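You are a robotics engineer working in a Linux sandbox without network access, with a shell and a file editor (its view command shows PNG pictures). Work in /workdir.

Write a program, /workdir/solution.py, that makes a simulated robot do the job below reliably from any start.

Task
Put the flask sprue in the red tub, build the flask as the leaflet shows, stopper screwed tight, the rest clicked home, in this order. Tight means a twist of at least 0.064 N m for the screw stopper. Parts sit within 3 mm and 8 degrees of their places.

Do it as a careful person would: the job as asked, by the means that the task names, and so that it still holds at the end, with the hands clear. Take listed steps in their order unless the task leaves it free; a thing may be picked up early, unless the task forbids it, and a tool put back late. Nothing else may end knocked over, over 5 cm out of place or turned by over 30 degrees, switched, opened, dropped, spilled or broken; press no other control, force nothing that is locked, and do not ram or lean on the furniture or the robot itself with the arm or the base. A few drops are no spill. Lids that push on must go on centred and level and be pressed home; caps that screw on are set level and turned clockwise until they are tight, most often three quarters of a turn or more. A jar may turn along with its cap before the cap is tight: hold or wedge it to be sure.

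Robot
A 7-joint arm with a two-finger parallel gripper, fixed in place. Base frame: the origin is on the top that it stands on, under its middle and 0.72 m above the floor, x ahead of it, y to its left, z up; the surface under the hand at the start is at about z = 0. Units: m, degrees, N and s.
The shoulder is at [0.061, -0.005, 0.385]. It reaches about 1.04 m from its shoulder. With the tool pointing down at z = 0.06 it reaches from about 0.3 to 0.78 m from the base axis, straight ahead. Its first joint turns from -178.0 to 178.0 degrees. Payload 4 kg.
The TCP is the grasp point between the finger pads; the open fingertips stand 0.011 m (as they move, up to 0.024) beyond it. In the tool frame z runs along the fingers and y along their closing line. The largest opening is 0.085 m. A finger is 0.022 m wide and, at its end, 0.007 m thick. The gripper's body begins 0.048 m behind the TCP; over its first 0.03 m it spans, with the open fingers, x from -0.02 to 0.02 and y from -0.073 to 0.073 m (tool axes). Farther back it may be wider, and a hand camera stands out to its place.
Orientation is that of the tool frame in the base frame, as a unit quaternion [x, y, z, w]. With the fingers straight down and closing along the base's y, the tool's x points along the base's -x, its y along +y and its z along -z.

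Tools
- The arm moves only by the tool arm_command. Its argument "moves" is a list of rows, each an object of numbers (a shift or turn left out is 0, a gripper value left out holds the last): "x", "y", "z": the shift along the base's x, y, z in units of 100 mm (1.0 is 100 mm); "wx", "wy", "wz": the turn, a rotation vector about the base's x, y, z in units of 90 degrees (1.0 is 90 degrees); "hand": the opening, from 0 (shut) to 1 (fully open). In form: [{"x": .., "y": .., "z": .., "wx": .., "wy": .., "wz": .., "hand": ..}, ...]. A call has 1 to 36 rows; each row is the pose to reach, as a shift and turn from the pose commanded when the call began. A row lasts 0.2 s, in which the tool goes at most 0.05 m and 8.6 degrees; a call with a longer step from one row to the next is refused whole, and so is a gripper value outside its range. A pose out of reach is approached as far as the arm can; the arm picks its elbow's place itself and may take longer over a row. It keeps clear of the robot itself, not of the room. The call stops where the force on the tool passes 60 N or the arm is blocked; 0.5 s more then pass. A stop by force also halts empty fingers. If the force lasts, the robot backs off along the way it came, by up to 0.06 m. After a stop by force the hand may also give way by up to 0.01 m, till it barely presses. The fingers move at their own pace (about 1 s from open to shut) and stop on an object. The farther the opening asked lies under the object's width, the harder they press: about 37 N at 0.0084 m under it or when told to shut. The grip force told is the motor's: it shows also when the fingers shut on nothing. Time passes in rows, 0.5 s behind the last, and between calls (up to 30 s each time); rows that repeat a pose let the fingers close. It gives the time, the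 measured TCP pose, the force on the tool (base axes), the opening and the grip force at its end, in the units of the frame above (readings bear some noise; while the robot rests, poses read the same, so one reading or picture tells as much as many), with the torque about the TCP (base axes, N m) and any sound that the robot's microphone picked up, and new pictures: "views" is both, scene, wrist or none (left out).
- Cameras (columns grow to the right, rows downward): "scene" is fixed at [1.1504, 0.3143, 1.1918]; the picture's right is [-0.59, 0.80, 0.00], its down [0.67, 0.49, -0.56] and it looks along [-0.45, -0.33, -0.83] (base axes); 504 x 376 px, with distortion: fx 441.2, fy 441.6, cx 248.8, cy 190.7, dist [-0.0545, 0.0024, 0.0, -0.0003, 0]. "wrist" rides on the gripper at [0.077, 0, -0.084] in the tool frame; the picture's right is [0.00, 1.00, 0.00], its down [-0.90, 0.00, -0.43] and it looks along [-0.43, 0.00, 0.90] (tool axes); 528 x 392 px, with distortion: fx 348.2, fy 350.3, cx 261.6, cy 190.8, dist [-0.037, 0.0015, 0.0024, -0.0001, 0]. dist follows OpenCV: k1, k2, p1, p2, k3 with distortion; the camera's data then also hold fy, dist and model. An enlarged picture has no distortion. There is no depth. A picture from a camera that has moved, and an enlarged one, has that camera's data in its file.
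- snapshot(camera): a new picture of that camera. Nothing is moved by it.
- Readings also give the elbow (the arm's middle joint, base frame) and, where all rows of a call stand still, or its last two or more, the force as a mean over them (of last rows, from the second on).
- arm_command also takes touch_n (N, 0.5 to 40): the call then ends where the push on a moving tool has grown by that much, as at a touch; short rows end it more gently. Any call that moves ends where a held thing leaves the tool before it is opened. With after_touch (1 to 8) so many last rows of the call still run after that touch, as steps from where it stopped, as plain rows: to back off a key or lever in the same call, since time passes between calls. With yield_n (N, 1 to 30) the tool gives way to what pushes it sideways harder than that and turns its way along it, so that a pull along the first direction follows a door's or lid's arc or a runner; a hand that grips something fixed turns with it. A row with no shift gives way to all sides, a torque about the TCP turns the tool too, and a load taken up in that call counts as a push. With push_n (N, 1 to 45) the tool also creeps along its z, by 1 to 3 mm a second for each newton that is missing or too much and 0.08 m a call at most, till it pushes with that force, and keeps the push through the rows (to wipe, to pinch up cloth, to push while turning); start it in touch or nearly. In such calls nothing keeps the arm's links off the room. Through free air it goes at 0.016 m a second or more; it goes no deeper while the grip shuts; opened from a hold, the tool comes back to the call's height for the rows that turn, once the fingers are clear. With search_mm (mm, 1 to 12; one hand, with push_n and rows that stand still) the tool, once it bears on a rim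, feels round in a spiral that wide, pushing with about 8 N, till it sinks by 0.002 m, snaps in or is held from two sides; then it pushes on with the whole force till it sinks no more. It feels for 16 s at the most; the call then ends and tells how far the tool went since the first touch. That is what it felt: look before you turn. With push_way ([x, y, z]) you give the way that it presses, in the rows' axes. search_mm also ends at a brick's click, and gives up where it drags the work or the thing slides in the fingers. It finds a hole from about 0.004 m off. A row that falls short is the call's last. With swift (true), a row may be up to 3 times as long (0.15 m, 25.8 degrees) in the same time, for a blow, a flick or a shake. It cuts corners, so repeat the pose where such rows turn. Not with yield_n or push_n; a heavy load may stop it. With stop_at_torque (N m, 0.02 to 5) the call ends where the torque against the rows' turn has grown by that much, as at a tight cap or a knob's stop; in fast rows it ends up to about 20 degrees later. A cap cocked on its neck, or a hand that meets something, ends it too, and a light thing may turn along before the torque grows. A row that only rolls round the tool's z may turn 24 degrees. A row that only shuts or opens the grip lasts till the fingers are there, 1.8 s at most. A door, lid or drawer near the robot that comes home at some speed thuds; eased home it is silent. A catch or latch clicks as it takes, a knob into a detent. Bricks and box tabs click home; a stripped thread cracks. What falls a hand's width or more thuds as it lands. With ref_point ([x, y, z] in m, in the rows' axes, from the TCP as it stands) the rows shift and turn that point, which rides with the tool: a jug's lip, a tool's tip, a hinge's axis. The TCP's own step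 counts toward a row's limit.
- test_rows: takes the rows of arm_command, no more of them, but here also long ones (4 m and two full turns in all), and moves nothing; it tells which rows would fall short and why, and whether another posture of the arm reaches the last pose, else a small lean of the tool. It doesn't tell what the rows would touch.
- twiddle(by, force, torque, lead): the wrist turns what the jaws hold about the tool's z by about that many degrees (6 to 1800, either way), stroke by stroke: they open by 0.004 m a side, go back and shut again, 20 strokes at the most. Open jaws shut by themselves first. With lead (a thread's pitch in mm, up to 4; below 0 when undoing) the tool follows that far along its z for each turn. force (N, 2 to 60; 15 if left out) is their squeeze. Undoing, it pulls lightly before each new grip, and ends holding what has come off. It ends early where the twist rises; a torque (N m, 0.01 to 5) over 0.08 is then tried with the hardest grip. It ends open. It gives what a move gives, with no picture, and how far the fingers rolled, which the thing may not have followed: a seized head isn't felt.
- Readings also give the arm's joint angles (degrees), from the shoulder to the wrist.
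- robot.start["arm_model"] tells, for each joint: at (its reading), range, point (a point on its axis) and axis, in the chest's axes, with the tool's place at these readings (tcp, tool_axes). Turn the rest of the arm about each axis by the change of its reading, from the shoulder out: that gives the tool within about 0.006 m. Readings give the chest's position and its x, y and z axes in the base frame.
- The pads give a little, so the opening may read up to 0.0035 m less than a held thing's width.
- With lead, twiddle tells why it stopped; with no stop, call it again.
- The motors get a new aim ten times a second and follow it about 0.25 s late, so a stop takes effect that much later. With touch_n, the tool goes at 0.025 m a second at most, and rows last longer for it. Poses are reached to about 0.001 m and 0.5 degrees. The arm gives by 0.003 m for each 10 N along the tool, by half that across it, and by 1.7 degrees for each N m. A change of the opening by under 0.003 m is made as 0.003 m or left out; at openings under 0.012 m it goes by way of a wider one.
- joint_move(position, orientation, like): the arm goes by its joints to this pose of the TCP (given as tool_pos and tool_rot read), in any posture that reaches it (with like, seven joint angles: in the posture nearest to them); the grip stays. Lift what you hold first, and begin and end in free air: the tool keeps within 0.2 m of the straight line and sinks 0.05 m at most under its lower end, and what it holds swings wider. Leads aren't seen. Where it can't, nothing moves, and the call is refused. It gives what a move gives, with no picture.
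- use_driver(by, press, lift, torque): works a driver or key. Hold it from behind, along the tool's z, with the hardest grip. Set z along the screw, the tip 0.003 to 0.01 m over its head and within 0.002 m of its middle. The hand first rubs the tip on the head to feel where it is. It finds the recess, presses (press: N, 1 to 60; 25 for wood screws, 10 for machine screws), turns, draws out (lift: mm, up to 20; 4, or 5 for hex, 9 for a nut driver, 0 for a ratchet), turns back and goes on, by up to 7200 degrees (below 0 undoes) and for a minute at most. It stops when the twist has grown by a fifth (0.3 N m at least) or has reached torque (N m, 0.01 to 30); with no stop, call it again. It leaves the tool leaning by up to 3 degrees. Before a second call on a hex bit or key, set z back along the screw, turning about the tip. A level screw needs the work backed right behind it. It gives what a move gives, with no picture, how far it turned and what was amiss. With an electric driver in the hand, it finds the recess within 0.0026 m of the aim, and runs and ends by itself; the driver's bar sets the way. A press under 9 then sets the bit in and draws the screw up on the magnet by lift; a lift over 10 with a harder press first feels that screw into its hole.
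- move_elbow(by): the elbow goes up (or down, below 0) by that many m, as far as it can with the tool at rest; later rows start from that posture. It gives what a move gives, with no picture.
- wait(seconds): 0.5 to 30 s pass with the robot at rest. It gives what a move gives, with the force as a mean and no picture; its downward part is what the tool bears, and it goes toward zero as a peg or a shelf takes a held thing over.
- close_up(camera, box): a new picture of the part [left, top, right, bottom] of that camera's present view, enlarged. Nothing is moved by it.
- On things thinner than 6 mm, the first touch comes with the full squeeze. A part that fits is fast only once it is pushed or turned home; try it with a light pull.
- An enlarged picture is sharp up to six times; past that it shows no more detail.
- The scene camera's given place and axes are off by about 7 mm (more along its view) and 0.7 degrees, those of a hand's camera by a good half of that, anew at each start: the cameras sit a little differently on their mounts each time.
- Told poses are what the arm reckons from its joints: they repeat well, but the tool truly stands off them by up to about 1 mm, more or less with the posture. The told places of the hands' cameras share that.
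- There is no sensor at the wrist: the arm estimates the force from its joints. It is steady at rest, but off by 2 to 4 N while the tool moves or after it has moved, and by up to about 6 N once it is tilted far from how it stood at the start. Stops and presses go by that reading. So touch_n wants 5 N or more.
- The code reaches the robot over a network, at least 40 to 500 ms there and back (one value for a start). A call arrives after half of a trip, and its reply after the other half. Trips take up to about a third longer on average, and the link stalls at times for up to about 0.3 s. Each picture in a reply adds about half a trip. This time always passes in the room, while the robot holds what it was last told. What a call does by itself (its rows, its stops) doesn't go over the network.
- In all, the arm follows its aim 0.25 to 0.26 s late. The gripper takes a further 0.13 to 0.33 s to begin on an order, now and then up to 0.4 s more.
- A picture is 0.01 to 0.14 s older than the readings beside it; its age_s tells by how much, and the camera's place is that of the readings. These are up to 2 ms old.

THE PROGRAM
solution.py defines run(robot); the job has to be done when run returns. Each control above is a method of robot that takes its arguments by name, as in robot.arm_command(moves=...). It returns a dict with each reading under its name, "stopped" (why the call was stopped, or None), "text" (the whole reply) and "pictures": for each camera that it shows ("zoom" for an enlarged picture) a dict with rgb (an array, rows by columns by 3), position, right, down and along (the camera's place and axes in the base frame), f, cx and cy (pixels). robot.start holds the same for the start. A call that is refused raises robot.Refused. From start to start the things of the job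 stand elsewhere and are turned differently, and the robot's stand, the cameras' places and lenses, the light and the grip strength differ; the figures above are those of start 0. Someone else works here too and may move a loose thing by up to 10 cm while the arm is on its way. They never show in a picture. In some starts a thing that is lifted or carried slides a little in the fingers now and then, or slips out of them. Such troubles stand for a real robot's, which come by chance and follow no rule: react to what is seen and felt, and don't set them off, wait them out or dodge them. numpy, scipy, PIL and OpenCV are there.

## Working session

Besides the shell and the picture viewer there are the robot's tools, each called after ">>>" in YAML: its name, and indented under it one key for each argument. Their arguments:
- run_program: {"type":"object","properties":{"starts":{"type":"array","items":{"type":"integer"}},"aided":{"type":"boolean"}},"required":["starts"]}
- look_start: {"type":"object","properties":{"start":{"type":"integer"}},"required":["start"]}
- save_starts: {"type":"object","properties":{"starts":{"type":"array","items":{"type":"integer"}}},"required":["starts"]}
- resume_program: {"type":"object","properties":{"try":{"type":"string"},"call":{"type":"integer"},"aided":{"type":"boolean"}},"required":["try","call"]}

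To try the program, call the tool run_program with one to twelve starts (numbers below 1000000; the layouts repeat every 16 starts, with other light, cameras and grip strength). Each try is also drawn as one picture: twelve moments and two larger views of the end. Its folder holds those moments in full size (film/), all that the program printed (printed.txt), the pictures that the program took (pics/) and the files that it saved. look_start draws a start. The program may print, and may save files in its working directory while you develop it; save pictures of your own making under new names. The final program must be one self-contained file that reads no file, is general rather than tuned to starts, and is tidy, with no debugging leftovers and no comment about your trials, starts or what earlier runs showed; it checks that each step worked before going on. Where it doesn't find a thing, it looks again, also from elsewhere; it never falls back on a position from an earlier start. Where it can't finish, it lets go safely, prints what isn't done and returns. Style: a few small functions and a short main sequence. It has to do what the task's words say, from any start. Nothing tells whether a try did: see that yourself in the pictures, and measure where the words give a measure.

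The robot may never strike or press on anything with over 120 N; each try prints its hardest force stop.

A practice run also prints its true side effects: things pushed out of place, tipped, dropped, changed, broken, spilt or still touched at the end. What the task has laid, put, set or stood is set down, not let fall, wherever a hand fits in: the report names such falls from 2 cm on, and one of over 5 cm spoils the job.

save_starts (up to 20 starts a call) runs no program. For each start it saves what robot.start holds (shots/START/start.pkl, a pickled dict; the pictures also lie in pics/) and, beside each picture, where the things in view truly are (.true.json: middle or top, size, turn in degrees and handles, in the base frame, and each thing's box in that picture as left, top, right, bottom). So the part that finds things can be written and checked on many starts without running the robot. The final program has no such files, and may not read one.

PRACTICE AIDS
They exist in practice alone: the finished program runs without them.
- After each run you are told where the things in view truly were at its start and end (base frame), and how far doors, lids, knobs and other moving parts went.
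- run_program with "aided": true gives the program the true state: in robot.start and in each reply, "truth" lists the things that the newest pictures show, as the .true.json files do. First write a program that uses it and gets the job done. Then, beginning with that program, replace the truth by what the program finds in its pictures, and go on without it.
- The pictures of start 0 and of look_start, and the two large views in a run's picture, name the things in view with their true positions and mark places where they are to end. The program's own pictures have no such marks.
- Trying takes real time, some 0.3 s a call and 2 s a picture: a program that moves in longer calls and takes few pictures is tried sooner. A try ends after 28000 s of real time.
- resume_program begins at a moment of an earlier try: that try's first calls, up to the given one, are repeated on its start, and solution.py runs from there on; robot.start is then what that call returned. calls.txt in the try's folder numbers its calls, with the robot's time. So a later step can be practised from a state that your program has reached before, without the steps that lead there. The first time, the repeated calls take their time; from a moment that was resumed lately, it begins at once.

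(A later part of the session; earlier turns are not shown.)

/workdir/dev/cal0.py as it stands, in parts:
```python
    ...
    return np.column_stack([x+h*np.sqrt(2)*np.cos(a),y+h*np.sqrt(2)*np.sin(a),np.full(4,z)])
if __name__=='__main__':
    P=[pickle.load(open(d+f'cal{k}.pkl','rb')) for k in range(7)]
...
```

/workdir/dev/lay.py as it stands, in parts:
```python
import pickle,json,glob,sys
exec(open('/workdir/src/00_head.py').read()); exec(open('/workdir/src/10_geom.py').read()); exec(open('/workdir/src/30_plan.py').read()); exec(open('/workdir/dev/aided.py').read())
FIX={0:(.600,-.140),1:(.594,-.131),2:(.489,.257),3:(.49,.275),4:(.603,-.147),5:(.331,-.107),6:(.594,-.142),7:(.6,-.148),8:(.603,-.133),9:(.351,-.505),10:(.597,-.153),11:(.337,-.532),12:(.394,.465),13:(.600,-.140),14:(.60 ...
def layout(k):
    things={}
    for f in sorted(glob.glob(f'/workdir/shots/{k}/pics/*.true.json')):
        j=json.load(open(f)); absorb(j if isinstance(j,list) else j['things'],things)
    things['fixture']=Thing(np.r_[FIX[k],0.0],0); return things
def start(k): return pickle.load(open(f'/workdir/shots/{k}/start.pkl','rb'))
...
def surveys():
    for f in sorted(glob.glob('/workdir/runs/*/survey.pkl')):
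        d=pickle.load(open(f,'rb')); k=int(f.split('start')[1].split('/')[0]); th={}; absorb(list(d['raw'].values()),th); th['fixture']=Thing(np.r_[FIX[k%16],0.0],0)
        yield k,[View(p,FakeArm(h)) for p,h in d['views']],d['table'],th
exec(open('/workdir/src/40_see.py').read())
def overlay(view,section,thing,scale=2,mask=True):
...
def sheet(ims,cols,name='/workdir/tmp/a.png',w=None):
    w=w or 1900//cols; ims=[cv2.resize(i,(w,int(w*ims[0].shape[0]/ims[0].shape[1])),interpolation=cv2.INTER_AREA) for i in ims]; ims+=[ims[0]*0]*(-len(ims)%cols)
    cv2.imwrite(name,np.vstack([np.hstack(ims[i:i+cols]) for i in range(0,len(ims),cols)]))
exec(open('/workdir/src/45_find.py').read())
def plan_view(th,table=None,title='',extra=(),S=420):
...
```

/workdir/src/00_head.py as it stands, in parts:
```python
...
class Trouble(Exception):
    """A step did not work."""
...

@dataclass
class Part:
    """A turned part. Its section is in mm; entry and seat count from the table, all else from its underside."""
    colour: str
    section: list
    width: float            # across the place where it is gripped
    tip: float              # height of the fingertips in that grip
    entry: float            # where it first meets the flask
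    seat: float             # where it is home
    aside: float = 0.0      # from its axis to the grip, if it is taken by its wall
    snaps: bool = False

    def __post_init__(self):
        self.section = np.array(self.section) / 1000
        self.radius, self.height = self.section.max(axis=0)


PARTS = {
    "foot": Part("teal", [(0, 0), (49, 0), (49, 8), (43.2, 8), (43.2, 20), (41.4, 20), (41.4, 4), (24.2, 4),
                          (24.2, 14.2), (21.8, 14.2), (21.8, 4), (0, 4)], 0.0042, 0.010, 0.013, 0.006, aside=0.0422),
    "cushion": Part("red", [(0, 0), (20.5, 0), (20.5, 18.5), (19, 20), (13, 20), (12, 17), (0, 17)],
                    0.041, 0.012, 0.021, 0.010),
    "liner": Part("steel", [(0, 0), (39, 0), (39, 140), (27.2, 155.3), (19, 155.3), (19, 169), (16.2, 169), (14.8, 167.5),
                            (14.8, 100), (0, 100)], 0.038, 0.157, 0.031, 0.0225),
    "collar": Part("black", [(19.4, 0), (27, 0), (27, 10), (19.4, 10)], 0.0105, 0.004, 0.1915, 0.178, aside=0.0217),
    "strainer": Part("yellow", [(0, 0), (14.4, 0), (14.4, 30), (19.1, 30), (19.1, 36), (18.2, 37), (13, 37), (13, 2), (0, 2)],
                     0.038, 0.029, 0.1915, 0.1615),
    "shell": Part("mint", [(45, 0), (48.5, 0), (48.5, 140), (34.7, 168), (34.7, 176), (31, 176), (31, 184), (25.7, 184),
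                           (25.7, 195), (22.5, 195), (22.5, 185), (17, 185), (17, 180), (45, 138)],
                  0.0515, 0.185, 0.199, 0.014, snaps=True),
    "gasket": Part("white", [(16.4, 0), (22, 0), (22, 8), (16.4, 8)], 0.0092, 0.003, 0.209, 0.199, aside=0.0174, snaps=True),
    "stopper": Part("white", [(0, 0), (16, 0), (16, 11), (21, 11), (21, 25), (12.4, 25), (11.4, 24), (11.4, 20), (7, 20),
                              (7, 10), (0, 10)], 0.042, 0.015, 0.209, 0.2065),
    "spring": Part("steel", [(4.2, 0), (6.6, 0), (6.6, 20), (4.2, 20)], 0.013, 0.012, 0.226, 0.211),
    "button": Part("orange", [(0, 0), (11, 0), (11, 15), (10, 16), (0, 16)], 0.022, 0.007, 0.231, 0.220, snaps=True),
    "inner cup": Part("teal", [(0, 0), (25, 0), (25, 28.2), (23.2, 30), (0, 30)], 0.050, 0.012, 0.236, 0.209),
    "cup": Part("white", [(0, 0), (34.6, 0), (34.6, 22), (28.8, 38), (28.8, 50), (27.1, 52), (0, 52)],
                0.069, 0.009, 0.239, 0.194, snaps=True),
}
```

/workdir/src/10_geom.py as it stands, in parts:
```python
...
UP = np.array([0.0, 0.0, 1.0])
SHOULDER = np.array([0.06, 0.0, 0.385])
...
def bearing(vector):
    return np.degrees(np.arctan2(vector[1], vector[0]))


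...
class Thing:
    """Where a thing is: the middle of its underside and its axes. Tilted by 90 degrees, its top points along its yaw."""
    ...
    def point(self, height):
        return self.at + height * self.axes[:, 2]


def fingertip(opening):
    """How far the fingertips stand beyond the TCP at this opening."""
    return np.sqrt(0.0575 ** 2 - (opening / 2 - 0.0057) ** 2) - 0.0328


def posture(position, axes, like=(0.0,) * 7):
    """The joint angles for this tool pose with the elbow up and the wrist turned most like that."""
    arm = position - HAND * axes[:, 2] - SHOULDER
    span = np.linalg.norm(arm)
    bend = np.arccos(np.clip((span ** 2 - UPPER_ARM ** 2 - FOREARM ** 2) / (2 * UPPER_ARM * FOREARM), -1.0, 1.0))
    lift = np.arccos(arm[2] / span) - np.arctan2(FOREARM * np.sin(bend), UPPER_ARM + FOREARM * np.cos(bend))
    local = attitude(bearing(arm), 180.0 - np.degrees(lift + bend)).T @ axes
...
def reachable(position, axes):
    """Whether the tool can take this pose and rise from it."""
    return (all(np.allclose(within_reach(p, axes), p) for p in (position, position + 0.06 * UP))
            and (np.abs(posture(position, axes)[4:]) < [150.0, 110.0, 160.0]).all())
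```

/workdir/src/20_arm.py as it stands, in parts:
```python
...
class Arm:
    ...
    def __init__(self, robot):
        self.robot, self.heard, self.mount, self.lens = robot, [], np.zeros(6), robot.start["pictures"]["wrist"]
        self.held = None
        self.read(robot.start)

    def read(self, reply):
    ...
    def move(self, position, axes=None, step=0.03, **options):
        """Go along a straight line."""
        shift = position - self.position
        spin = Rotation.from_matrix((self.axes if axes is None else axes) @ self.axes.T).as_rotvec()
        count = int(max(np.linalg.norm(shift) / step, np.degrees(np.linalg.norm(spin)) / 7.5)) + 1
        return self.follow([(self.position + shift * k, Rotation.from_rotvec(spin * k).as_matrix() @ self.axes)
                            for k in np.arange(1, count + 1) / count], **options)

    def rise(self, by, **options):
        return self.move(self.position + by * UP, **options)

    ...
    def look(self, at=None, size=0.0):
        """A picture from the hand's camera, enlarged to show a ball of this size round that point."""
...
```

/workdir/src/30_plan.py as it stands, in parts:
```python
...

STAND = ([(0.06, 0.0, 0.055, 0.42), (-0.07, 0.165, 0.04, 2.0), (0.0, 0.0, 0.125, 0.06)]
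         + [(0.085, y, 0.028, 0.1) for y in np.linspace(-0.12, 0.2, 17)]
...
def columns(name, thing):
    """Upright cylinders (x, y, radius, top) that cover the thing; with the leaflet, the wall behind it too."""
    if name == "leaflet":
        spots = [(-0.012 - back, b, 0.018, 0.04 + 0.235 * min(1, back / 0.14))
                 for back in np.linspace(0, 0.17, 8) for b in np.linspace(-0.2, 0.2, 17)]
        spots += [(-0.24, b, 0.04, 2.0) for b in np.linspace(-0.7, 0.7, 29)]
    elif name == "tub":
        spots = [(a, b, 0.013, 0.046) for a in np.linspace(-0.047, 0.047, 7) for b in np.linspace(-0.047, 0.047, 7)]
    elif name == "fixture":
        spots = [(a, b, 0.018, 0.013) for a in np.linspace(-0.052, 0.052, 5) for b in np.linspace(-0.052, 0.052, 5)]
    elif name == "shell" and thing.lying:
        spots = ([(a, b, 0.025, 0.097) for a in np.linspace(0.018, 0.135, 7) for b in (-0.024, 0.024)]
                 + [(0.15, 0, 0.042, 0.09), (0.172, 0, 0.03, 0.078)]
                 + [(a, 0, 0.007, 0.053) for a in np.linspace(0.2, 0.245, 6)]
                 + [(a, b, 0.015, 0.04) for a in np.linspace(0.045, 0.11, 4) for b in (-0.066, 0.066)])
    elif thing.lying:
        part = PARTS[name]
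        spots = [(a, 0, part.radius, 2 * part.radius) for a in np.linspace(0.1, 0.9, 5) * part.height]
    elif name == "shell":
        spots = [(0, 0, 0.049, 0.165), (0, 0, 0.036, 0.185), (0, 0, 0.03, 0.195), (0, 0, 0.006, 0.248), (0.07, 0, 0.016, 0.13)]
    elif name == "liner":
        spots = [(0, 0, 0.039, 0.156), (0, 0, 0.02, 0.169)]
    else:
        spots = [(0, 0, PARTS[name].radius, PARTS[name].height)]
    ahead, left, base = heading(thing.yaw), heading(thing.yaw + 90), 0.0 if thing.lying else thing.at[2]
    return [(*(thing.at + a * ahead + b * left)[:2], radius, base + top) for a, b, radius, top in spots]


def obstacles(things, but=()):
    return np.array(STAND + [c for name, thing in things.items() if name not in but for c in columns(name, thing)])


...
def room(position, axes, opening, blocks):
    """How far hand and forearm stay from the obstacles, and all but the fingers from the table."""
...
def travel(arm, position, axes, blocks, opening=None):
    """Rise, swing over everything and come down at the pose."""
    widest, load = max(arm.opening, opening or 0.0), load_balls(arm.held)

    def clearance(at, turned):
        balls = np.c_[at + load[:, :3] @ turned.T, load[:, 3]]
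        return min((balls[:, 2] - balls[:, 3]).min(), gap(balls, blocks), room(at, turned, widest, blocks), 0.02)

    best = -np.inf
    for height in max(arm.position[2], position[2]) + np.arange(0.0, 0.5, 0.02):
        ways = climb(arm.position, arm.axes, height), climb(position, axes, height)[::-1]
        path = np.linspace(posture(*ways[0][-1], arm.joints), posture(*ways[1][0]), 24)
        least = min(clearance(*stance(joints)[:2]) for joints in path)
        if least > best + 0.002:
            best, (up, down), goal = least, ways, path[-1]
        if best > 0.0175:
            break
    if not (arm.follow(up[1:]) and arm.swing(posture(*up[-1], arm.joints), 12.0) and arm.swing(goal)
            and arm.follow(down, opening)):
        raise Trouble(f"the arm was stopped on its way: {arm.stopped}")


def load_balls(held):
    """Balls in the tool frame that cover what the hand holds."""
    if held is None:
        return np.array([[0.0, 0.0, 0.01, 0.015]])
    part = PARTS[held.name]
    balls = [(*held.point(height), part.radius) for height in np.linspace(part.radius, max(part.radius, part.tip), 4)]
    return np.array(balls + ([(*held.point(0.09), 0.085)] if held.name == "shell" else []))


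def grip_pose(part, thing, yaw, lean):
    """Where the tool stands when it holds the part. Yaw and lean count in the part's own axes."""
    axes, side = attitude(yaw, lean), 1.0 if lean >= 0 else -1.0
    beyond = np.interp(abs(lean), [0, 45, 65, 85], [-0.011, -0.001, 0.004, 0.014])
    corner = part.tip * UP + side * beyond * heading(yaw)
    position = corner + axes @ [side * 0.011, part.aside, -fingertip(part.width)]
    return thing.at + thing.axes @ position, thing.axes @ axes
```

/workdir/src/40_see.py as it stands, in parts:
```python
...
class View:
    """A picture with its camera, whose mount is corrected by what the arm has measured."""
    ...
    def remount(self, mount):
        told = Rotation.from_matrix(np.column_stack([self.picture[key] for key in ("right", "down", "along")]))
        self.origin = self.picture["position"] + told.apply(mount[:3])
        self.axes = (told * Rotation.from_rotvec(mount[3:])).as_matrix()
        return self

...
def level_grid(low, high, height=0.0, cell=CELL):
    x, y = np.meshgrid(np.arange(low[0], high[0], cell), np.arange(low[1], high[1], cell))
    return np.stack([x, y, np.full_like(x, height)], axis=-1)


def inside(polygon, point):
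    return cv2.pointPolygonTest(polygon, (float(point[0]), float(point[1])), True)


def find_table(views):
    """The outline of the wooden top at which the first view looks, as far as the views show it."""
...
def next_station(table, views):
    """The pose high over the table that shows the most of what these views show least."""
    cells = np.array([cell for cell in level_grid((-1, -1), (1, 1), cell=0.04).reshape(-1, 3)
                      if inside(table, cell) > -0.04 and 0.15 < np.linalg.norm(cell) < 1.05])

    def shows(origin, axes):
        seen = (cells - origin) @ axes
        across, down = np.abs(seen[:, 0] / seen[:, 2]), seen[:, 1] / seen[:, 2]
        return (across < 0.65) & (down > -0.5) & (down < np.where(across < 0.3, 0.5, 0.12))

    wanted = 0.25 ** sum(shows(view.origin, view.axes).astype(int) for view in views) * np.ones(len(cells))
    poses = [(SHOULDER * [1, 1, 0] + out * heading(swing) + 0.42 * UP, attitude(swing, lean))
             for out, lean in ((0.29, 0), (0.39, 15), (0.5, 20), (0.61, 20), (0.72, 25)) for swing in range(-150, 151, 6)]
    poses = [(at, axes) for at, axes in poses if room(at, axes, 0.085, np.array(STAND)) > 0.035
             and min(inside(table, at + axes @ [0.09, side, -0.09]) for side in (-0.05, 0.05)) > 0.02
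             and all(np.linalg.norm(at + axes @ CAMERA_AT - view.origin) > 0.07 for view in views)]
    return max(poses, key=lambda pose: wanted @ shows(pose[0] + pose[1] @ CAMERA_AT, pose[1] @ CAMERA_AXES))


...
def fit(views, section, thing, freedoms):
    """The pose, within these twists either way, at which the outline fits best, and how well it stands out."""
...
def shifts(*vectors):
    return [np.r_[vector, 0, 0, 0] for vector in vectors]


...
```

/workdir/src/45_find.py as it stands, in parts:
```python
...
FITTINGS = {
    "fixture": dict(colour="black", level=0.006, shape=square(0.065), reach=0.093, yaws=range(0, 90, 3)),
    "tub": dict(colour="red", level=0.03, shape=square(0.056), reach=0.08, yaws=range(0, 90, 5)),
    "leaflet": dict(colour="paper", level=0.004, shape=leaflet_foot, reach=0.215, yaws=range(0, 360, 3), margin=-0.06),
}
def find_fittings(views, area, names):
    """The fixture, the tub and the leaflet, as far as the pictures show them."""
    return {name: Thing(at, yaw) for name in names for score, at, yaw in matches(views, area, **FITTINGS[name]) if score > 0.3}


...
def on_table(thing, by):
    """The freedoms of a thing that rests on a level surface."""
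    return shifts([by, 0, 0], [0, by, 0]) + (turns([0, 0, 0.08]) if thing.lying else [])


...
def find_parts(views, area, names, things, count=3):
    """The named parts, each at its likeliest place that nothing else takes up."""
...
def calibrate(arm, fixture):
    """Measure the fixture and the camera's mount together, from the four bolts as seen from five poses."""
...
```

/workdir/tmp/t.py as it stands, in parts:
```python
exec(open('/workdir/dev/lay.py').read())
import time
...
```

View /workdir/tmp/a.png

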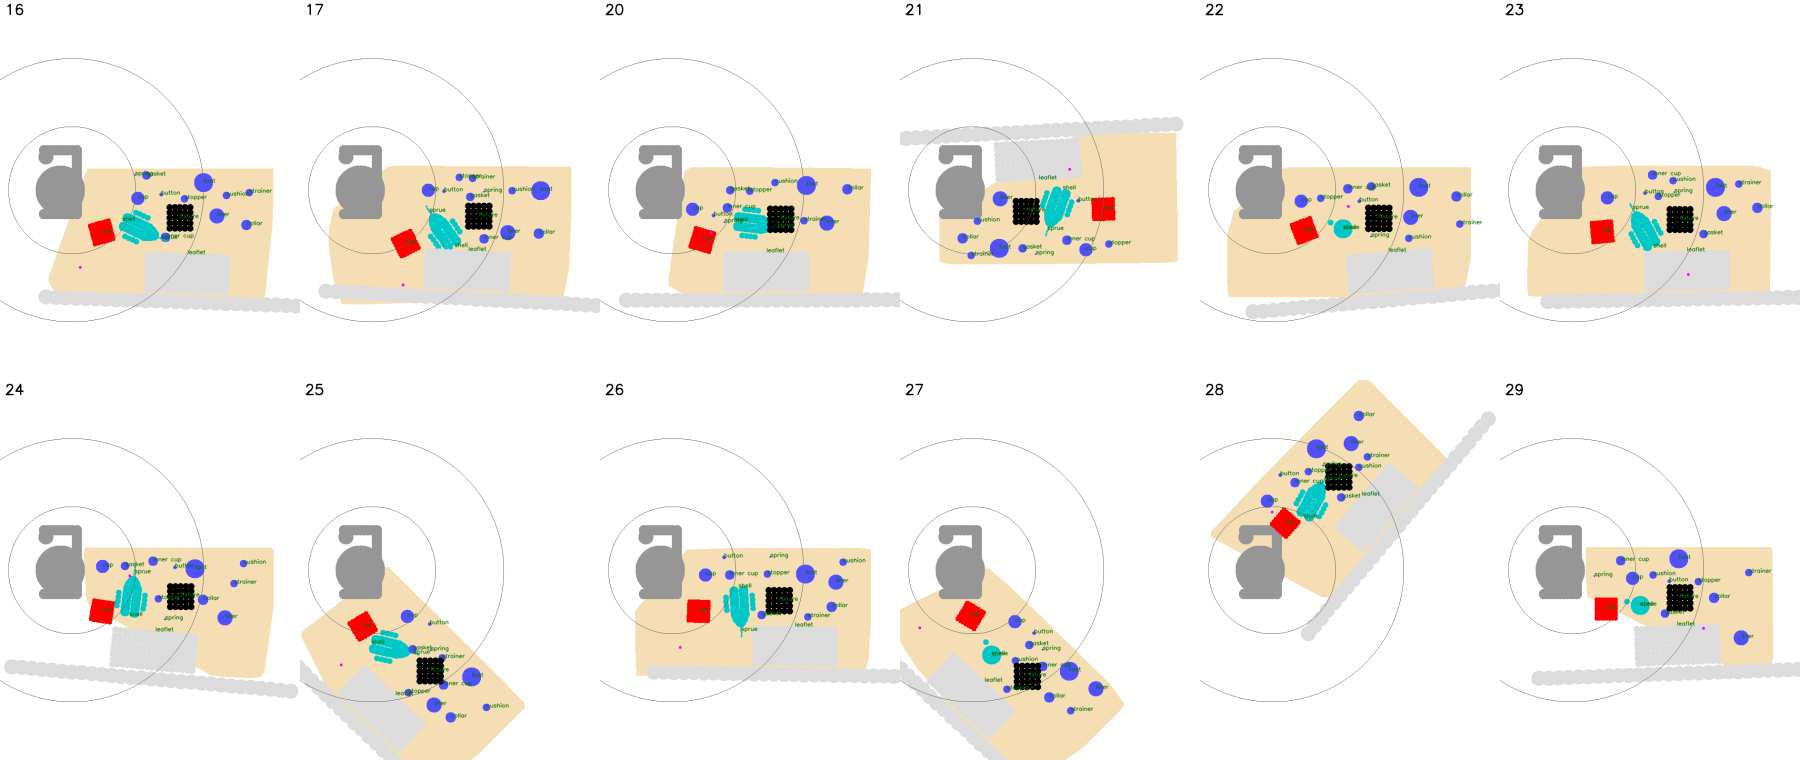

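```bash
cd /workdir && python - <<'E'
s=open('src/40_see.py').read()
s=s.replace("for side in (-0.05, 0.05)) > 0.02","for side in (-0.08, 0.08)) > 0.02")
open('src/40_see.py','w').write(s)
s=open('src/45_find.py').read()
s=s.replace("margin=-0.06","margin=-0.03")
open('src/45_find.py','w').write(s)

s=open('src/00_head.py').read()
a=s.index('@dataclass')
s=s[:a]+'''@dataclass
class Part:
    """A turned part. Its section is in mm; entry, release and seat count from the table, all else from its underside."""
    colour: str
    section: list
    width: float            # across the place where it is gripped
    tip: float              # height of the fingertips in that grip
    entry: float            # where it first meets the flask
    seat: float             # where it is home
    release: float = 0.0    # where it is let go, if the fingers cannot follow it home
    aside: float = 0.0      # from its axis to the grip, if it is taken by its wall
    play: float = 0.014     # how much wider the hand opens round it
    snap: float = 0.0       # the push that clicks it home
    press: float = None     # the opening at which the fingertips bear on its top

    def __post_init__(self):
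        self.section = np.array(self.section) / 1000
        self.radius, self.height = self.section.max(axis=0)
        self.release, self.opening = self.release or self.seat, min(self.width + self.play, 0.085)


PARTS = {
    "foot": Part("teal", [(0, 0), (49, 0), (49, 8), (43.2, 8), (43.2, 20), (41.4, 20), (41.4, 4), (24.2, 4),
                          (24.2, 14.2), (21.8, 14.2), (21.8, 4), (0, 4)],
                 width=0.0042, tip=0.011, entry=0.013, seat=0.006, aside=0.0422, play=0.01),
    "cushion": Part("red", [(0, 0), (20.5, 0), (20.5, 18.5), (19, 20), (13, 20), (12, 17), (0, 17)],
                    width=0.041, tip=0.012, entry=0.0205, seat=0.010, press=0.022),
    "liner": Part("steel", [(0, 0), (39, 0), (39, 140), (27.2, 155.3), (19, 155.3), (19, 169), (16.2, 169), (14.8, 167.5),
                            (14.8, 100), (0, 100)],
                  width=0.038, tip=0.157, entry=0.031, seat=0.0225),
    "collar": Part("black", [(19.4, 0), (27, 0), (27, 10), (19.4, 10)],
                   width=0.0105, tip=0.005, entry=0.1915, seat=0.178, release=0.1865, aside=0.0217, play=0.01, press=0.042),
    "strainer": Part("yellow", [(0, 0), (14.4, 0), (14.4, 30), (19.1, 30), (19.1, 36), (18.2, 37), (13, 37), (13, 2), (0, 2)],
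                     width=0.038, tip=0.029, entry=0.1915, seat=0.1615, press=0.022),
    "shell": Part("mint", [(45, 0), (48.5, 0), (48.5, 140), (34.7, 168), (34.7, 176), (31, 176), (31, 184), (25.7, 184),
                           (25.7, 195), (22.5, 195), (22.5, 185), (17, 185), (17, 180), (45, 138)],
                  width=0.0515, tip=0.186, entry=0.199, seat=0.014, snap=22.0),
    "gasket": Part("white", [(16.4, 0), (22, 0), (22, 8), (16.4, 8)],
                   width=0.0092, tip=0.004, entry=0.209, seat=0.199, release=0.205, aside=0.0174, play=0.008, snap=30.0, press=0.021),
    "stopper": Part("white", [(0, 0), (16, 0), (16, 11), (21, 11), (21, 25), (12.4, 25), (11.4, 24), (11.4, 20), (7, 20),
                              (7, 10), (0, 10)],
                    width=0.042, tip=0.015, entry=0.209, seat=0.2005, release=0.2065),
    "spring": Part("steel", [(4.2, 0), (6.6, 0), (6.6, 20), (4.2, 20)],
                   width=0.013, tip=0.012, entry=0.226, seat=0.211, release=0.2135),
    "button": Part("orange", [(0, 0), (11, 0), (11, 15), (10, 16), (0, 16)],
                   width=0.022, tip=0.007, entry=0.231, seat=0.220, snap=12.0, press=0.0),
    "inner cup": Part("teal", [(0, 0), (25, 0), (25, 28.2), (23.2, 30), (0, 30)],
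                      width=0.050, tip=0.012, entry=0.236, seat=0.209, press=0.0),
    "cup": Part("white", [(0, 0), (34.6, 0), (34.6, 22), (28.8, 38), (28.8, 50), (27.1, 52), (0, 52)],
                width=0.069, tip=0.009, entry=0.239, seat=0.194, snap=14.0, press=0.0),
}


'''
open('src/00_head.py','w').write(s)

s=open('src/10_geom.py').read()
s=s.replace('''        return self.at + height * self.axes[:, 2]
''','''        return self.at + height * self.axes[:, 2]

    def seen_from(self, position, axes):
        return Thing(axes.T @ (self.at - position), axes=axes.T @ self.axes)

    def carried_to(self, position, axes):
        return Thing(position + axes @ self.at, axes=axes @ self.axes)


def carrying(hold, place):
    """The tool pose at which a thing, held so, is at this place."""
    axes = place.axes @ hold.axes.T
    return place.at - axes @ hold.at, axes
''')
open('src/10_geom.py','w').write(s)

s=open('src/20_arm.py').read()
s=s.replace("        self.held = None\n","        self.holding, self.hold = None, None\n")
s=s.replace('''    def rise(self''','''    def settle(self, position, axes):
        """Go there, then make up for what the arm fell short."""
        return self.move(position, axes) and self.move(position, axes)

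    def rise(self''')
open('src/20_arm.py','w').write(s)

s=open('src/30_plan.py').read()
s=s.replace("load_balls(arm.held)","load_balls(arm.holding, arm.hold)")
a=s.index('def load_balls'); b=s.index('def grip_pose')
s=s[:a]+'''def load_balls(name, hold):
    """Balls in the tool frame that cover what the hand holds."""
    if name not in PARTS:
        return np.array([[0.0, 0.0, 0.01, 0.035 if name else 0.015]])
    part = PARTS[name]
    balls = [(*hold.point(height), part.radius) for height in np.linspace(part.radius, max(part.radius, part.tip), 4)]
    return np.array(balls + ([(*hold.point(0.09), 0.085)] if name == "shell" else []))


'''+s[b:]
s=s.replace('''    elif name == "liner":''','''    elif name == "flask":
        spots = [(0, 0, 0.05, 0.18), (0, 0, 0.036, 0.25), (0.07, 0, 0.022, 0.145)]
    elif name == "liner":''')
s=s.rstrip('\n')+'''


def ease(pose, opening, blocks):
    """The room round the hand, as far as it matters, less a little for a twisted wrist."""
    if not reachable(*pose):
        return -1.0
    return min(room(*pose, opening, blocks), 0.018) - 1e-5 * np.abs(posture(*pose)[4::2]).sum()


def best_grip(part, places, blocks, leans):
    """The easiest grip that suits all these places, with the first of the leans that leaves room, as (ease, yaw, lean)."""
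    found, down = [(-1.0, 0.0, 0.0)], bearing(-places[0].axes[2])
    for size in leans:
        grips = [(down, size), (down + 180, -size)] if places[0].lying else itertools.product(range(0, 360, 15), {size, -size})
        found += [(min(ease(grip_pose(part, place, *grip), part.opening, blocks) for place in places), *grip) for grip in grips]
        if max(found)[0] > ENOUGH:
            break
    return max(found)


def best_turn(part, hold, spot, blocks):
    """The easiest way to have the held part stand at this spot, as (ease, place)."""
    places = [Thing(spot, yaw) for yaw in range(0, 360, 15)]
    return max(((ease(carrying(hold, place), part.opening, blocks), place) for place in places), key=lambda pair: pair[0])


def free_place(name, hold, ground, blocks):
    """The roomiest place on this ground where the held part can be set down and taken up again from straight above."""
    part, grid = PARTS[name], np.mgrid[-0.2:0.8:0.015, -0.7:0.7:0.015, 0:1].reshape(3, -1).T
    spots = np.array([spot for spot in grid if 0.32 < np.linalg.norm((spot - SHOULDER)[:2]) < 0.68 and inside(ground, spot) > 0])
    wide = blocks[:, 2] + 0.03 * (blocks[:, 3] > 0.08) + 0.037 * (name == "shell") * (blocks[:, 3] > 0.03)
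    gaps = (np.linalg.norm(spots[:, None, :2] - blocks[:, :2], axis=2) - wide).min(axis=1) - part.radius
    for index in np.argsort(-gaps)[:min(60, (gaps > 0.006).sum())]:
        free, place = best_turn(part, hold, spots[index], blocks)
        if free > ENOUGH and best_grip(part, [place], blocks, [0])[0] > 1.5 * ENOUGH:
            return place
    raise Trouble(f"there is no free place for the {name}")


'''
s=s.replace('STAND = (','ENOUGH = 0.005\nSTAND = (')
open('src/30_plan.py','w').write(s)
E
cat > src/50_handle.py <<'E'
# ---------------------------------------------------------------- handling parts

class Bench:
    """What is known of the table: where the things are and which parts are built in."""

    def __init__(self, robot):
        self.scene, self.things, self.built, self.ground = View(robot.start["pictures"]["scene"]), {}, [], None

    def loose(self):
        return [name for name in PARTS if name not in self.built]

    def handle_yaw(self):
        """The leaflet shows the handle towards the fixture's edge that is on the reader's right."""
        edge = self.things["fixture"].yaw
        return edge + 90 * round((self.things["leaflet"].yaw + 90 - edge) / 90)

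    def with_flask(self, but):
        return obstacles({**self.things, "flask": Thing(self.things["fixture"].at, self.handle_yaw())}, but)


def survey(arm, bench, needed):
    """Look over the whole table for the loose things, from more places if one is missing."""
    things, views = bench.things, []
    for count in (9, 4, 4):
        for _ in range(count):
            travel(arm, *next_station(find_table([bench.scene] + views), views), obstacles(things), 0.085)
            views.append(arm.look())
        table = find_table([bench.scene] + views)
        if "fixture" not in things:
            things.update({name: calibrate(arm, thing) for name, thing in find_fittings(views, table, ["fixture"]).items()})
        views = [view.remount(arm.mount) for view in views]
        things.update(find_fittings(views, table, ["tub", "leaflet"]))
        for name in bench.loose():
            things.pop(name, None)
        things.update(find_parts(views, table, bench.loose(), things))
        if all(name in things for name in [*FITTINGS, *bench.loose()]):
            break
    for name in [*FITTINGS, needed]:
        if name not in things:
            raise Trouble(f"the {name} was not found")
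    taken = [column[:2] for name, thing in things.items() for column in columns(name, thing) if column[3] < 1.0]
    bench.ground = cv2.convexHull(np.float32(taken + ([] if bench.ground is None else list(bench.ground[:, 0]))))


def locate(arm, name, thing):
    """Where the part is exactly, from a close look at where it should be."""
    part = PARTS[name]
    view = arm.look(thing.point(part.tip), 2 * part.radius + 0.04)
    found, sharp = fit([view], part.section, thing, on_table(thing, 0.01))
    if sharp < 0.12:
        raise Trouble(f"the {name} is not where it was")
    return found


def check_grip(arm):
    if arm.opening < PARTS[arm.holding].width - 0.003 or arm.opening > PARTS[arm.holding].width + 0.003:
        raise Trouble(f"the {arm.holding} is not held")


def pick_up(arm, bench, name, yaw, lean):
    part, things = PARTS[name], bench.things
    position, axes = grip_pose(part, things[name], yaw, lean)
    travel(arm, position + 0.06 * UP, axes, obstacles(things), part.opening)
    things[name] = locate(arm, name, things[name])
    position, axes = grip_pose(part, things[name], yaw, lean)
    arm.settle(position + 0.035 * UP, axes)
    arm.move(position, axes, step=0.005, touch_n=9)
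    if arm.position[2] > position[2] + 0.002:
        raise Trouble(f"the fingers met something on their way to the {name}")
    arm.move(position, axes)
    arm.grip(max(part.width - (0.009 if part.height > 0.1 else 0.005), 0.0))
    arm.holding, arm.hold = name, things.pop(name).seen_from(arm.position, arm.axes)
    arm.hold.at[1] = -part.aside
    arm.rise(0.03, step=0.008)
    check_grip(arm)


def measure_hold(arm):
    """See how the part sits in the fingers now."""
    part, thing = PARTS[arm.holding], arm.hold.carried_to(arm.position, arm.axes)
    view = arm.look(thing.point(part.tip), 2 * part.radius + 0.03)
    found, sharp = fit([view], part.section, thing, shifts(0.006 * arm.axes[:, 0], 0.006 * arm.axes[:, 2]))
    return found, sharp


def underside(arm):
    return arm.hold.carried_to(arm.position, arm.axes).at[2]


def lower(arm, height):
    """Lower the held part until it bears on something, or is a little under this height."""
    arm.rise(min(height - 0.003 - underside(arm), 0.0), step=0.004, touch_n=6)


def let_go(arm, bench):
    name, place = arm.holding, arm.hold.carried_to(arm.position, arm.axes)
    arm.grip(PARTS[name].opening)
    bench.things[name], arm.holding = Thing(place.at, place.yaw), None
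    arm.rise(0.05, step=0.015)


def put_down(arm, bench, place):
    name = arm.holding
    position, axes = carrying(arm.hold, place)
    travel(arm, position + 0.03 * UP, axes, obstacles(bench.things))
    check_grip(arm)
    measure_hold(arm)
    arm.move(position + 0.012 * UP, axes)
    lower(arm, -0.005)
    if underside(arm) > 0.006:
        raise Trouble(f"something is in the way of the {name}")
    let_go(arm, bench)
    bench.things[name] = locate(arm, name, Thing(bench.things[name].at * [1, 1, 0], place.yaw))


def leans_for(name, thing):
    return ((80, 75, 85) if name == "shell" else (45, 55, 35)) if thing.lying else range(0, 66, 10)


def stage(arm, bench, name, spared=()):
    """Stand the part where the hand can take it from straight above; first those that are in the way of that."""
    part, things = PARTS[name], bench.things

    def grip_without(*names):
        return best_grip(part, [things[name]], obstacles(things, but=[name, *names]), leans_for(name, things[name]))

    while grip_without()[0] < 0.001:
        near = {other: np.linalg.norm(things[other].at - things[name].point(part.tip)) for other in bench.loose()
                if other in things and other not in (name, *spared)}
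        near = [other for other in sorted(near, key=near.get) if near[other] < 0.3]
        if grip_without(*near)[0] < 0.001:
            raise Trouble(f"the hand cannot get at the {name}")
        spared = (*spared, max(near, key=lambda other: grip_without(other)[0]))
        stage(arm, bench, spared[-1], (*spared, name))
    grip = grip_without()[1:]
    hold = things[name].seen_from(*grip_pose(part, things[name], *grip))
    place = free_place(name, hold, bench.ground, bench.with_flask(but=[name] if spared == () else []))
    pick_up(arm, bench, name, *grip)
    put_down(arm, bench, place)


def clear_fixture(arm, bench):
    """Move the parts that the hand could not get at beside the finished flask."""
    for index, name in enumerate(bench.loose()):
        if name in bench.things:
            thing, blocks = bench.things[name], bench.with_flask(but=bench.loose()[:index + 1])
            near = np.linalg.norm(thing.at - bench.things["fixture"].at) < 0.1 + PARTS[name].radius
            if near and PARTS[name].height > 0.04 or best_grip(PARTS[name], [thing], blocks, leans_for(name, thing))[0] < ENOUGH:
                stage(arm, bench, name)


def fetch(arm, bench, name, *goal):
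    """Take the part from straight above, with a grip that also suits the goal, if there is one."""
    for _ in range(2):
        free, *grip = best_grip(PARTS[name], [bench.things[name], *goal], obstacles(bench.things, but=[name]), [0])
        if free > 0.6 * ENOUGH and not bench.things[name].lying:
            return pick_up(arm, bench, name, *grip)
        stage(arm, bench, name)
    raise Trouble(f"the hand cannot get at the {name}")


E
cat > dev/plansim.py <<'E'
exec(open('/workdir/dev/lay.py').read())
exec(open('/workdir/src/50_handle.py').read())
import time
FIX[9]=(.351,-.505)
LOG=[]
def pick_up(arm,bench,name,yaw,lean):
    part=PARTS[name]; pose=grip_pose(part,bench.things[name],yaw,lean); r=room(*pose,part.opening,obstacles(bench.things,but=[name]))
    arm.hold=bench.things.pop(name).seen_from(*pose); arm.holding=name; LOG.append(f"{name}[{lean:.0f},{r*1e3:.0f}]")
def put_down(arm,bench,place):
    bench.things[arm.holding]=place; LOG[-1]+='>>(%.2f,%.2f)'%tuple(place.at[:2]); arm.holding=None
class A: pass
def simulate(th,tag):
    b=Bench.__new__(Bench); b.things=th; b.built=[]; th.pop('sprue',None); arm=A(); LOG.clear(); t=time.time()
    taken=[c[:2] for n,t_ in th.items() for c in columns(n,t_) if c[3]<1]; b.ground=cv2.convexHull(np.float32(taken)); first=dict(th)
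    try:
        if th['shell'].lying: stage(arm,b,'shell')
        for name in PARTS:
            if name=='liner': LOG.append('|'); clear_fixture(arm,b); LOG.append('|')
            if name not in th: b.built.append(name); continue
            part=PARTS[name]; goal=Thing(th['fixture'].at+part.seat*UP,b.handle_yaw())
            fetch(arm,b,name,*([goal] if name=='shell' else []))
            if name!='shell':
                e,goal=best_turn(part,arm.hold,goal.at,obstacles(th,but=b.built+['fixture']))
                if e<0.005: LOG.append('!!tight%.0f'%(e*1e3))
            th[name]=goal; b.built.append(name)
    except Trouble as e: LOG.append('TROUBLE '+str(e))
    print(tag,round(time.time()-t),' '.join(l for l in LOG if '>>' in l or '[' not in l or int(l.split(',')[1][:-1])<8))
    return first
def full(k,S={}):
    if not S: S.update({k%16:th for k,_,tb,th in surveys()})
    th=layout(k); th.update(S.get(k,{}))
    if 'leaflet' not in th: th['leaflet']=Thing([.55,0.08,0],90) if k==2 else Thing([.55,-.3,0],90)
    th['fixture']=Thing(th['fixture'].at,45 if k in(9,11,12) else 0); return th
if __name__=='__main__':
    for k in range(16): simulate(full(k),k)
E
python dev/plansim.py
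```

```text
0 1 shell[80,6]>>(0.56,0.05) cushion[10,8]>>(0.38,-0.20) | | liner[10,133]>>(0.38,-0.20) collar[40,32]>>(0.38,-0.20) strainer[40,58]>>(0.38,-0.20) stopper[0,4]
1 1 shell[-80,44]>>(0.35,-0.15) foot[30,42]>>(0.69,0.04) | | liner[10,81]>>(0.73,0.02) collar[30,36]>>(0.73,0.02)
2 0 TROUBLE there is no free place for the shell
3 0 foot[30,42]>>(0.53,0.44) | | strainer[20,65]>>(0.69,0.24)
4 1 shell[80,23]>>(0.38,-0.19) | | liner[20,123]>>(0.73,0.02) collar[30,36]>>(0.73,0.02) button[-10,22]>>(0.73,0.02) cup[-30,12]>>(0.40,0.01)
5 1 shell[80,23]>>(0.43,-0.26) cushion[-50,4]>>(0.17,-0.31) | | liner[-20,67]>>(0.17,-0.31) collar[-10,37]>>(0.17,-0.31) stopper[10,40]>>(0.16,-0.32)
6 1 cushion[10,9]>>(0.29,-0.35) | spring[0,6]>>(0.29,-0.35) | liner[10,121]>>(0.73,0.01) collar[40,32]>>(0.73,0.01) strainer[50,41]>>(0.73,0.01) stopper[-10,41]>>(0.73,0.01) cup[-30,24]>>(0.38,-0.01)
7 1 shell[-80,47]>>(0.37,-0.10) | | liner[20,123]>>(0.73,0.04) collar[50,27]>>(0.73,0.04) strainer[30,63]>>(0.73,0.04) cup[-20,31]>>(0.40,0.04)
8 1 shell[80,28]>>(0.38,-0.05) cushion[30,29]>>(0.73,0.04) | | liner[20,115]>>(0.73,0.04) strainer[20,65]>>(0.73,0.04) stopper[-30,11]>>(0.73,0.04) cup[-30,44]>>(0.38,0.04)
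9 1 shell[80,28]>>(0.14,-0.41) cushion[40,41]>>(0.52,-0.49) | inner cup[0,7]>>(0.52,-0.49) | liner[10,81]>>(-0.07,-0.41) collar[30,36]>>(-0.07,-0.41) strainer[0,5] spring[30,7]>>(0.14,-0.41)
10 1 shell[85,1]>>(0.45,0.02) cushion[40,19]>>(0.70,0.05) | | liner[30,151]>>(0.73,0.05) collar[20,30]>>(0.73,0.05) gasket[-10,9]>>(0.73,0.05) button[-10,21]>>(0.73,0.05) cup[-20,46]>>(0.38,0.05)
11 1 | | liner[30,123]>>(0.53,-0.47) collar[10,23]>>(0.53,-0.47) strainer[30,63]>>(0.53,-0.47) stopper[0,7] inner cup[-20,7]>>(0.53,-0.47)
12 1 shell[80,23]>>(0.17,0.53) | | liner[10,122]>>(0.28,0.29) collar[40,32]>>(0.28,0.29) strainer[10,39]>>(0.28,0.29) gasket[0,7] spring[-10,7]>>(0.23,0.57)
13 1 | | liner[40,20]>>(0.47,0.05) strainer[40,58]>>(0.47,0.05) gasket[0,7] spring[-30,26]>>(0.73,0.02) button[-40,6]>>(0.50,0.05) inner cup[-10,19]>>(0.50,0.05)
14 1 shell[80,28]>>(0.49,0.46) foot[10,28]>>(0.38,0.20) | | liner[40,153]>>(0.38,0.20) spring[20,46]>>(0.53,0.47)
15 0 TROUBLE the hand cannot get at the shell
```

```bash
cd /workdir && python - <<'E'
s=open('src/30_plan.py').read()
a=s.index('def free_place')
s=s[:a]+'''def free_place(name, hold, table, blocks, near):
    """A roomy place on the table, near these points, where the held part can be set down and taken from straight above."""
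    part, grid = PARTS[name], level_grid((-0.2, -0.7), (0.8, 0.7), cell=0.015).reshape(-1, 3)
    spots = np.array([spot for spot in grid
                      if 0.32 < np.linalg.norm((spot - SHOULDER)[:2]) < 0.66 and inside(table, spot) > part.radius + 0.03])
    wide = blocks[:, 2] + 0.03 * (blocks[:, 3] > 0.08) + 0.037 * (name == "shell") * (blocks[:, 3] > 0.03)
    gaps = (np.linalg.norm(spots[:, None, :2] - blocks[:, :2], axis=2) - wide).min(axis=1) - part.radius
    merit = np.minimum(gaps, 0.035) - 0.02 * sum(np.linalg.norm(spots - point, axis=1) for point in near)
    for index in [index for index in np.argsort(-merit) if gaps[index] > 0.008][:80]:
        free, place = best_turn(part, hold, spots[index], blocks)
        if free > 2 * ENOUGH and best_grip(part, [place], blocks, [0])[0] > 2 * ENOUGH:
            return place
    raise Trouble(f"there is no free place for the {name}")


'''
s=s.replace("[0, 45, 65, 85], [-0.011, -0.001, 0.004, 0.014]","[0, 45, 65, 80], [-0.011, -0.001, 0.004, 0.013]")
open('src/30_plan.py','w').write(s)
s=open('src/50_handle.py').read()
s=s.replace("self.built, self.ground =","self.built, self.table =")
s=s.replace('''    taken = [column[:2] for name, thing in things.items() for column in columns(name, thing) if column[3] < 1.0]
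    bench.ground = cv2.convexHull(np.float32(taken + ([] if bench.ground is None else list(bench.ground[:, 0]))))
''','')
s=s.replace("        table = find_table([bench.scene] + views)\n","        table = bench.table = find_table([bench.scene] + views)\n")
s=s.replace("(80, 75, 85)","(80, 85, 90, 75)")
s=s.replace('''free_place(name, hold, bench.ground, bench.with_flask(but=[name] if spared == () else []))''','''free_place(name, hold, bench.table, bench.with_flask(but=[] if spared else [name]),
                       near=[things[name].at, things["fixture"].at])''')
open('src/50_handle.py','w').write(s)
s=open('dev/plansim.py').read()
s=s.replace("taken=[c[:2] for n,t_ in th.items() for c in columns(n,t_) if c[3]<1]; b.ground=cv2.convexHull(np.float32(taken));","b.table=find_table([View(start(tag%16)['pictures']['scene'])]);")
open('dev/plansim.py','w').write(s)
E
python dev/plansim.py
```

```text
0 1 shell[85,6]>>(0.39,-0.20) cushion[10,8]>>(0.72,-0.02) | | liner[10,134]>>(0.72,-0.01) collar[40,32]>>(0.72,-0.02) strainer[40,58]>>(0.72,-0.04) stopper[0,4]
1 1 shell[-80,44]>>(0.37,-0.17) foot[30,42]>>(0.69,0.04) | | liner[10,81]>>(0.72,-0.01) collar[30,36]>>(0.72,-0.02)
2 1 TROUBLE there is no free place for the shell
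3 1 foot[30,42]>>(0.55,0.44) | | strainer[20,65]>>(0.63,0.34)
4 1 shell[80,22]>>(0.39,-0.19) | | liner[20,123]>>(0.72,-0.02) collar[30,36]>>(0.72,-0.04) button[-10,22]>>(0.40,-0.13) cup[-30,12]>>(0.37,-0.11)
5 1 shell[80,22]>>(0.55,-0.16) cushion[-50,4]>>(0.22,-0.28) | | liner[-20,67]>>(0.21,-0.29) collar[-10,37]>>(0.22,-0.28) stopper[10,40]>>(0.51,-0.17)
6 1 cushion[10,9]>>(0.69,-0.02) | spring[0,6]>>(0.54,-0.26) | liner[10,121]>>(0.72,-0.02) collar[40,32]>>(0.72,-0.04) strainer[50,41]>>(0.72,-0.07) stopper[-10,41]>>(0.39,-0.07) cup[-30,24]>>(0.40,-0.10)
7 1 shell[-80,47]>>(0.37,-0.10) | | liner[20,123]>>(0.72,-0.02) collar[50,27]>>(0.72,-0.04) strainer[30,63]>>(0.72,-0.05) cup[-20,31]>>(0.39,-0.08)
8 1 shell[80,27]>>(0.39,-0.05) cushion[30,29]>>(0.72,-0.02) | | liner[20,115]>>(0.72,-0.01) strainer[20,65]>>(0.72,-0.04) stopper[-30,11]>>(0.43,-0.17) cup[-30,44]>>(0.40,-0.05)
9 1 shell[80,27]>>(-0.14,-0.38) cushion[40,41]>>(0.51,-0.47) | inner cup[0,7]>>(0.49,-0.46) | liner[10,81]>>(0.18,-0.49) collar[30,36]>>(0.19,-0.53) strainer[0,5] spring[30,7]>>(0.36,-0.37)
10 1 shell[90,5]>>(0.45,0.02) cushion[40,19]>>(0.72,-0.05) | | liner[30,151]>>(0.72,-0.02) collar[20,30]>>(0.72,-0.05) gasket[-10,9]>>(0.42,-0.16) button[-10,21]>>(0.43,-0.02) cup[-20,46]>>(0.40,-0.08)
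11 1 | | liner[30,123]>>(0.52,-0.46) collar[10,23]>>(0.51,-0.47) strainer[30,63]>>(0.51,-0.47) stopper[0,7] inner cup[-20,7]>>(0.46,-0.46)
12 0 TROUBLE there is no free place for the shell
13 1 | | liner[40,20]>>(0.63,0.02) strainer[40,58]>>(0.72,0.02) gasket[0,7] spring[-30,26]>>(0.45,-0.10) button[-40,6]>>(0.54,-0.02) inner cup[-10,19]>>(0.46,-0.04)
14 1 shell[80,27]>>(0.04,0.38) foot[10,28]>>(0.40,0.22) | | liner[40,153]>>(0.52,0.40) spring[20,46]>>(0.60,0.38)
15 1 shell[-90,27]>>(0.04,-0.34) | | collar[30,27]>>(0.72,-0.07) strainer[30,63]>>(0.72,-0.05) gasket[50,5]>>(0.43,-0.22) cup[-20,47]>>(0.39,-0.08)
```

```bash
cd /workdir && cat > tmp/t.py <<'E'
__name__='x'
exec(open('/workdir/dev/plansim.py').read())
ims=[]
for k in (2,12,9,14,15,10):
    th=full(k); th.pop('sprue',None); b=Bench.__new__(Bench); b.things=th; part=PARTS['shell']
    table=find_table([View(start(k)['pictures']['scene'])])
    g=best_grip(part,[th['shell']],obstacles(th,but=['shell']),(80,85,90,75)); hold=th['shell'].seen_from(*grip_pose(part,th['shell'],*g[1:]))
    blocks=obstacles({**th,'liner2':0} if 0 else th,but=['shell']); blocks=np.vstack([blocks,[*th['fixture'].at[:2],.04,.2]])
    grid=level_grid((-0.2, -0.7), (0.8, 0.7), cell=0.015).reshape(-1, 3)
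    spots = np.array([spot for spot in grid if 0.32 < np.linalg.norm((spot - SHOULDER)[:2]) < 0.66 and inside(table, spot) > part.radius + 0.03])
    wide = blocks[:, 2] + 0.03 * (blocks[:, 3] > 0.08) + 0.037 * (blocks[:, 3] > 0.03)
    gaps = (np.linalg.norm(spots[:, None, :2] - blocks[:, :2], axis=2) - wide).min(axis=1) - part.radius
    ok=[s for s in spots[gaps>.008]]
    good=[s for s in ok if best_turn(part,hold,s,blocks)[0]>.01]
    im=plan_view(th,table,f'{k} {len(ok)} {len(good)} {g[1]:.0f}/{g[2]}',ok,S=700)
    for p in good: cv2.circle(im,(int((p[0]+.3)*700),int((.95-p[1])*700)),4,(0,160,0),-1)
    ims.append(im)
sheet(ims,6,w=320)
E
python tmp/t.py
```

```text
(no output)
```

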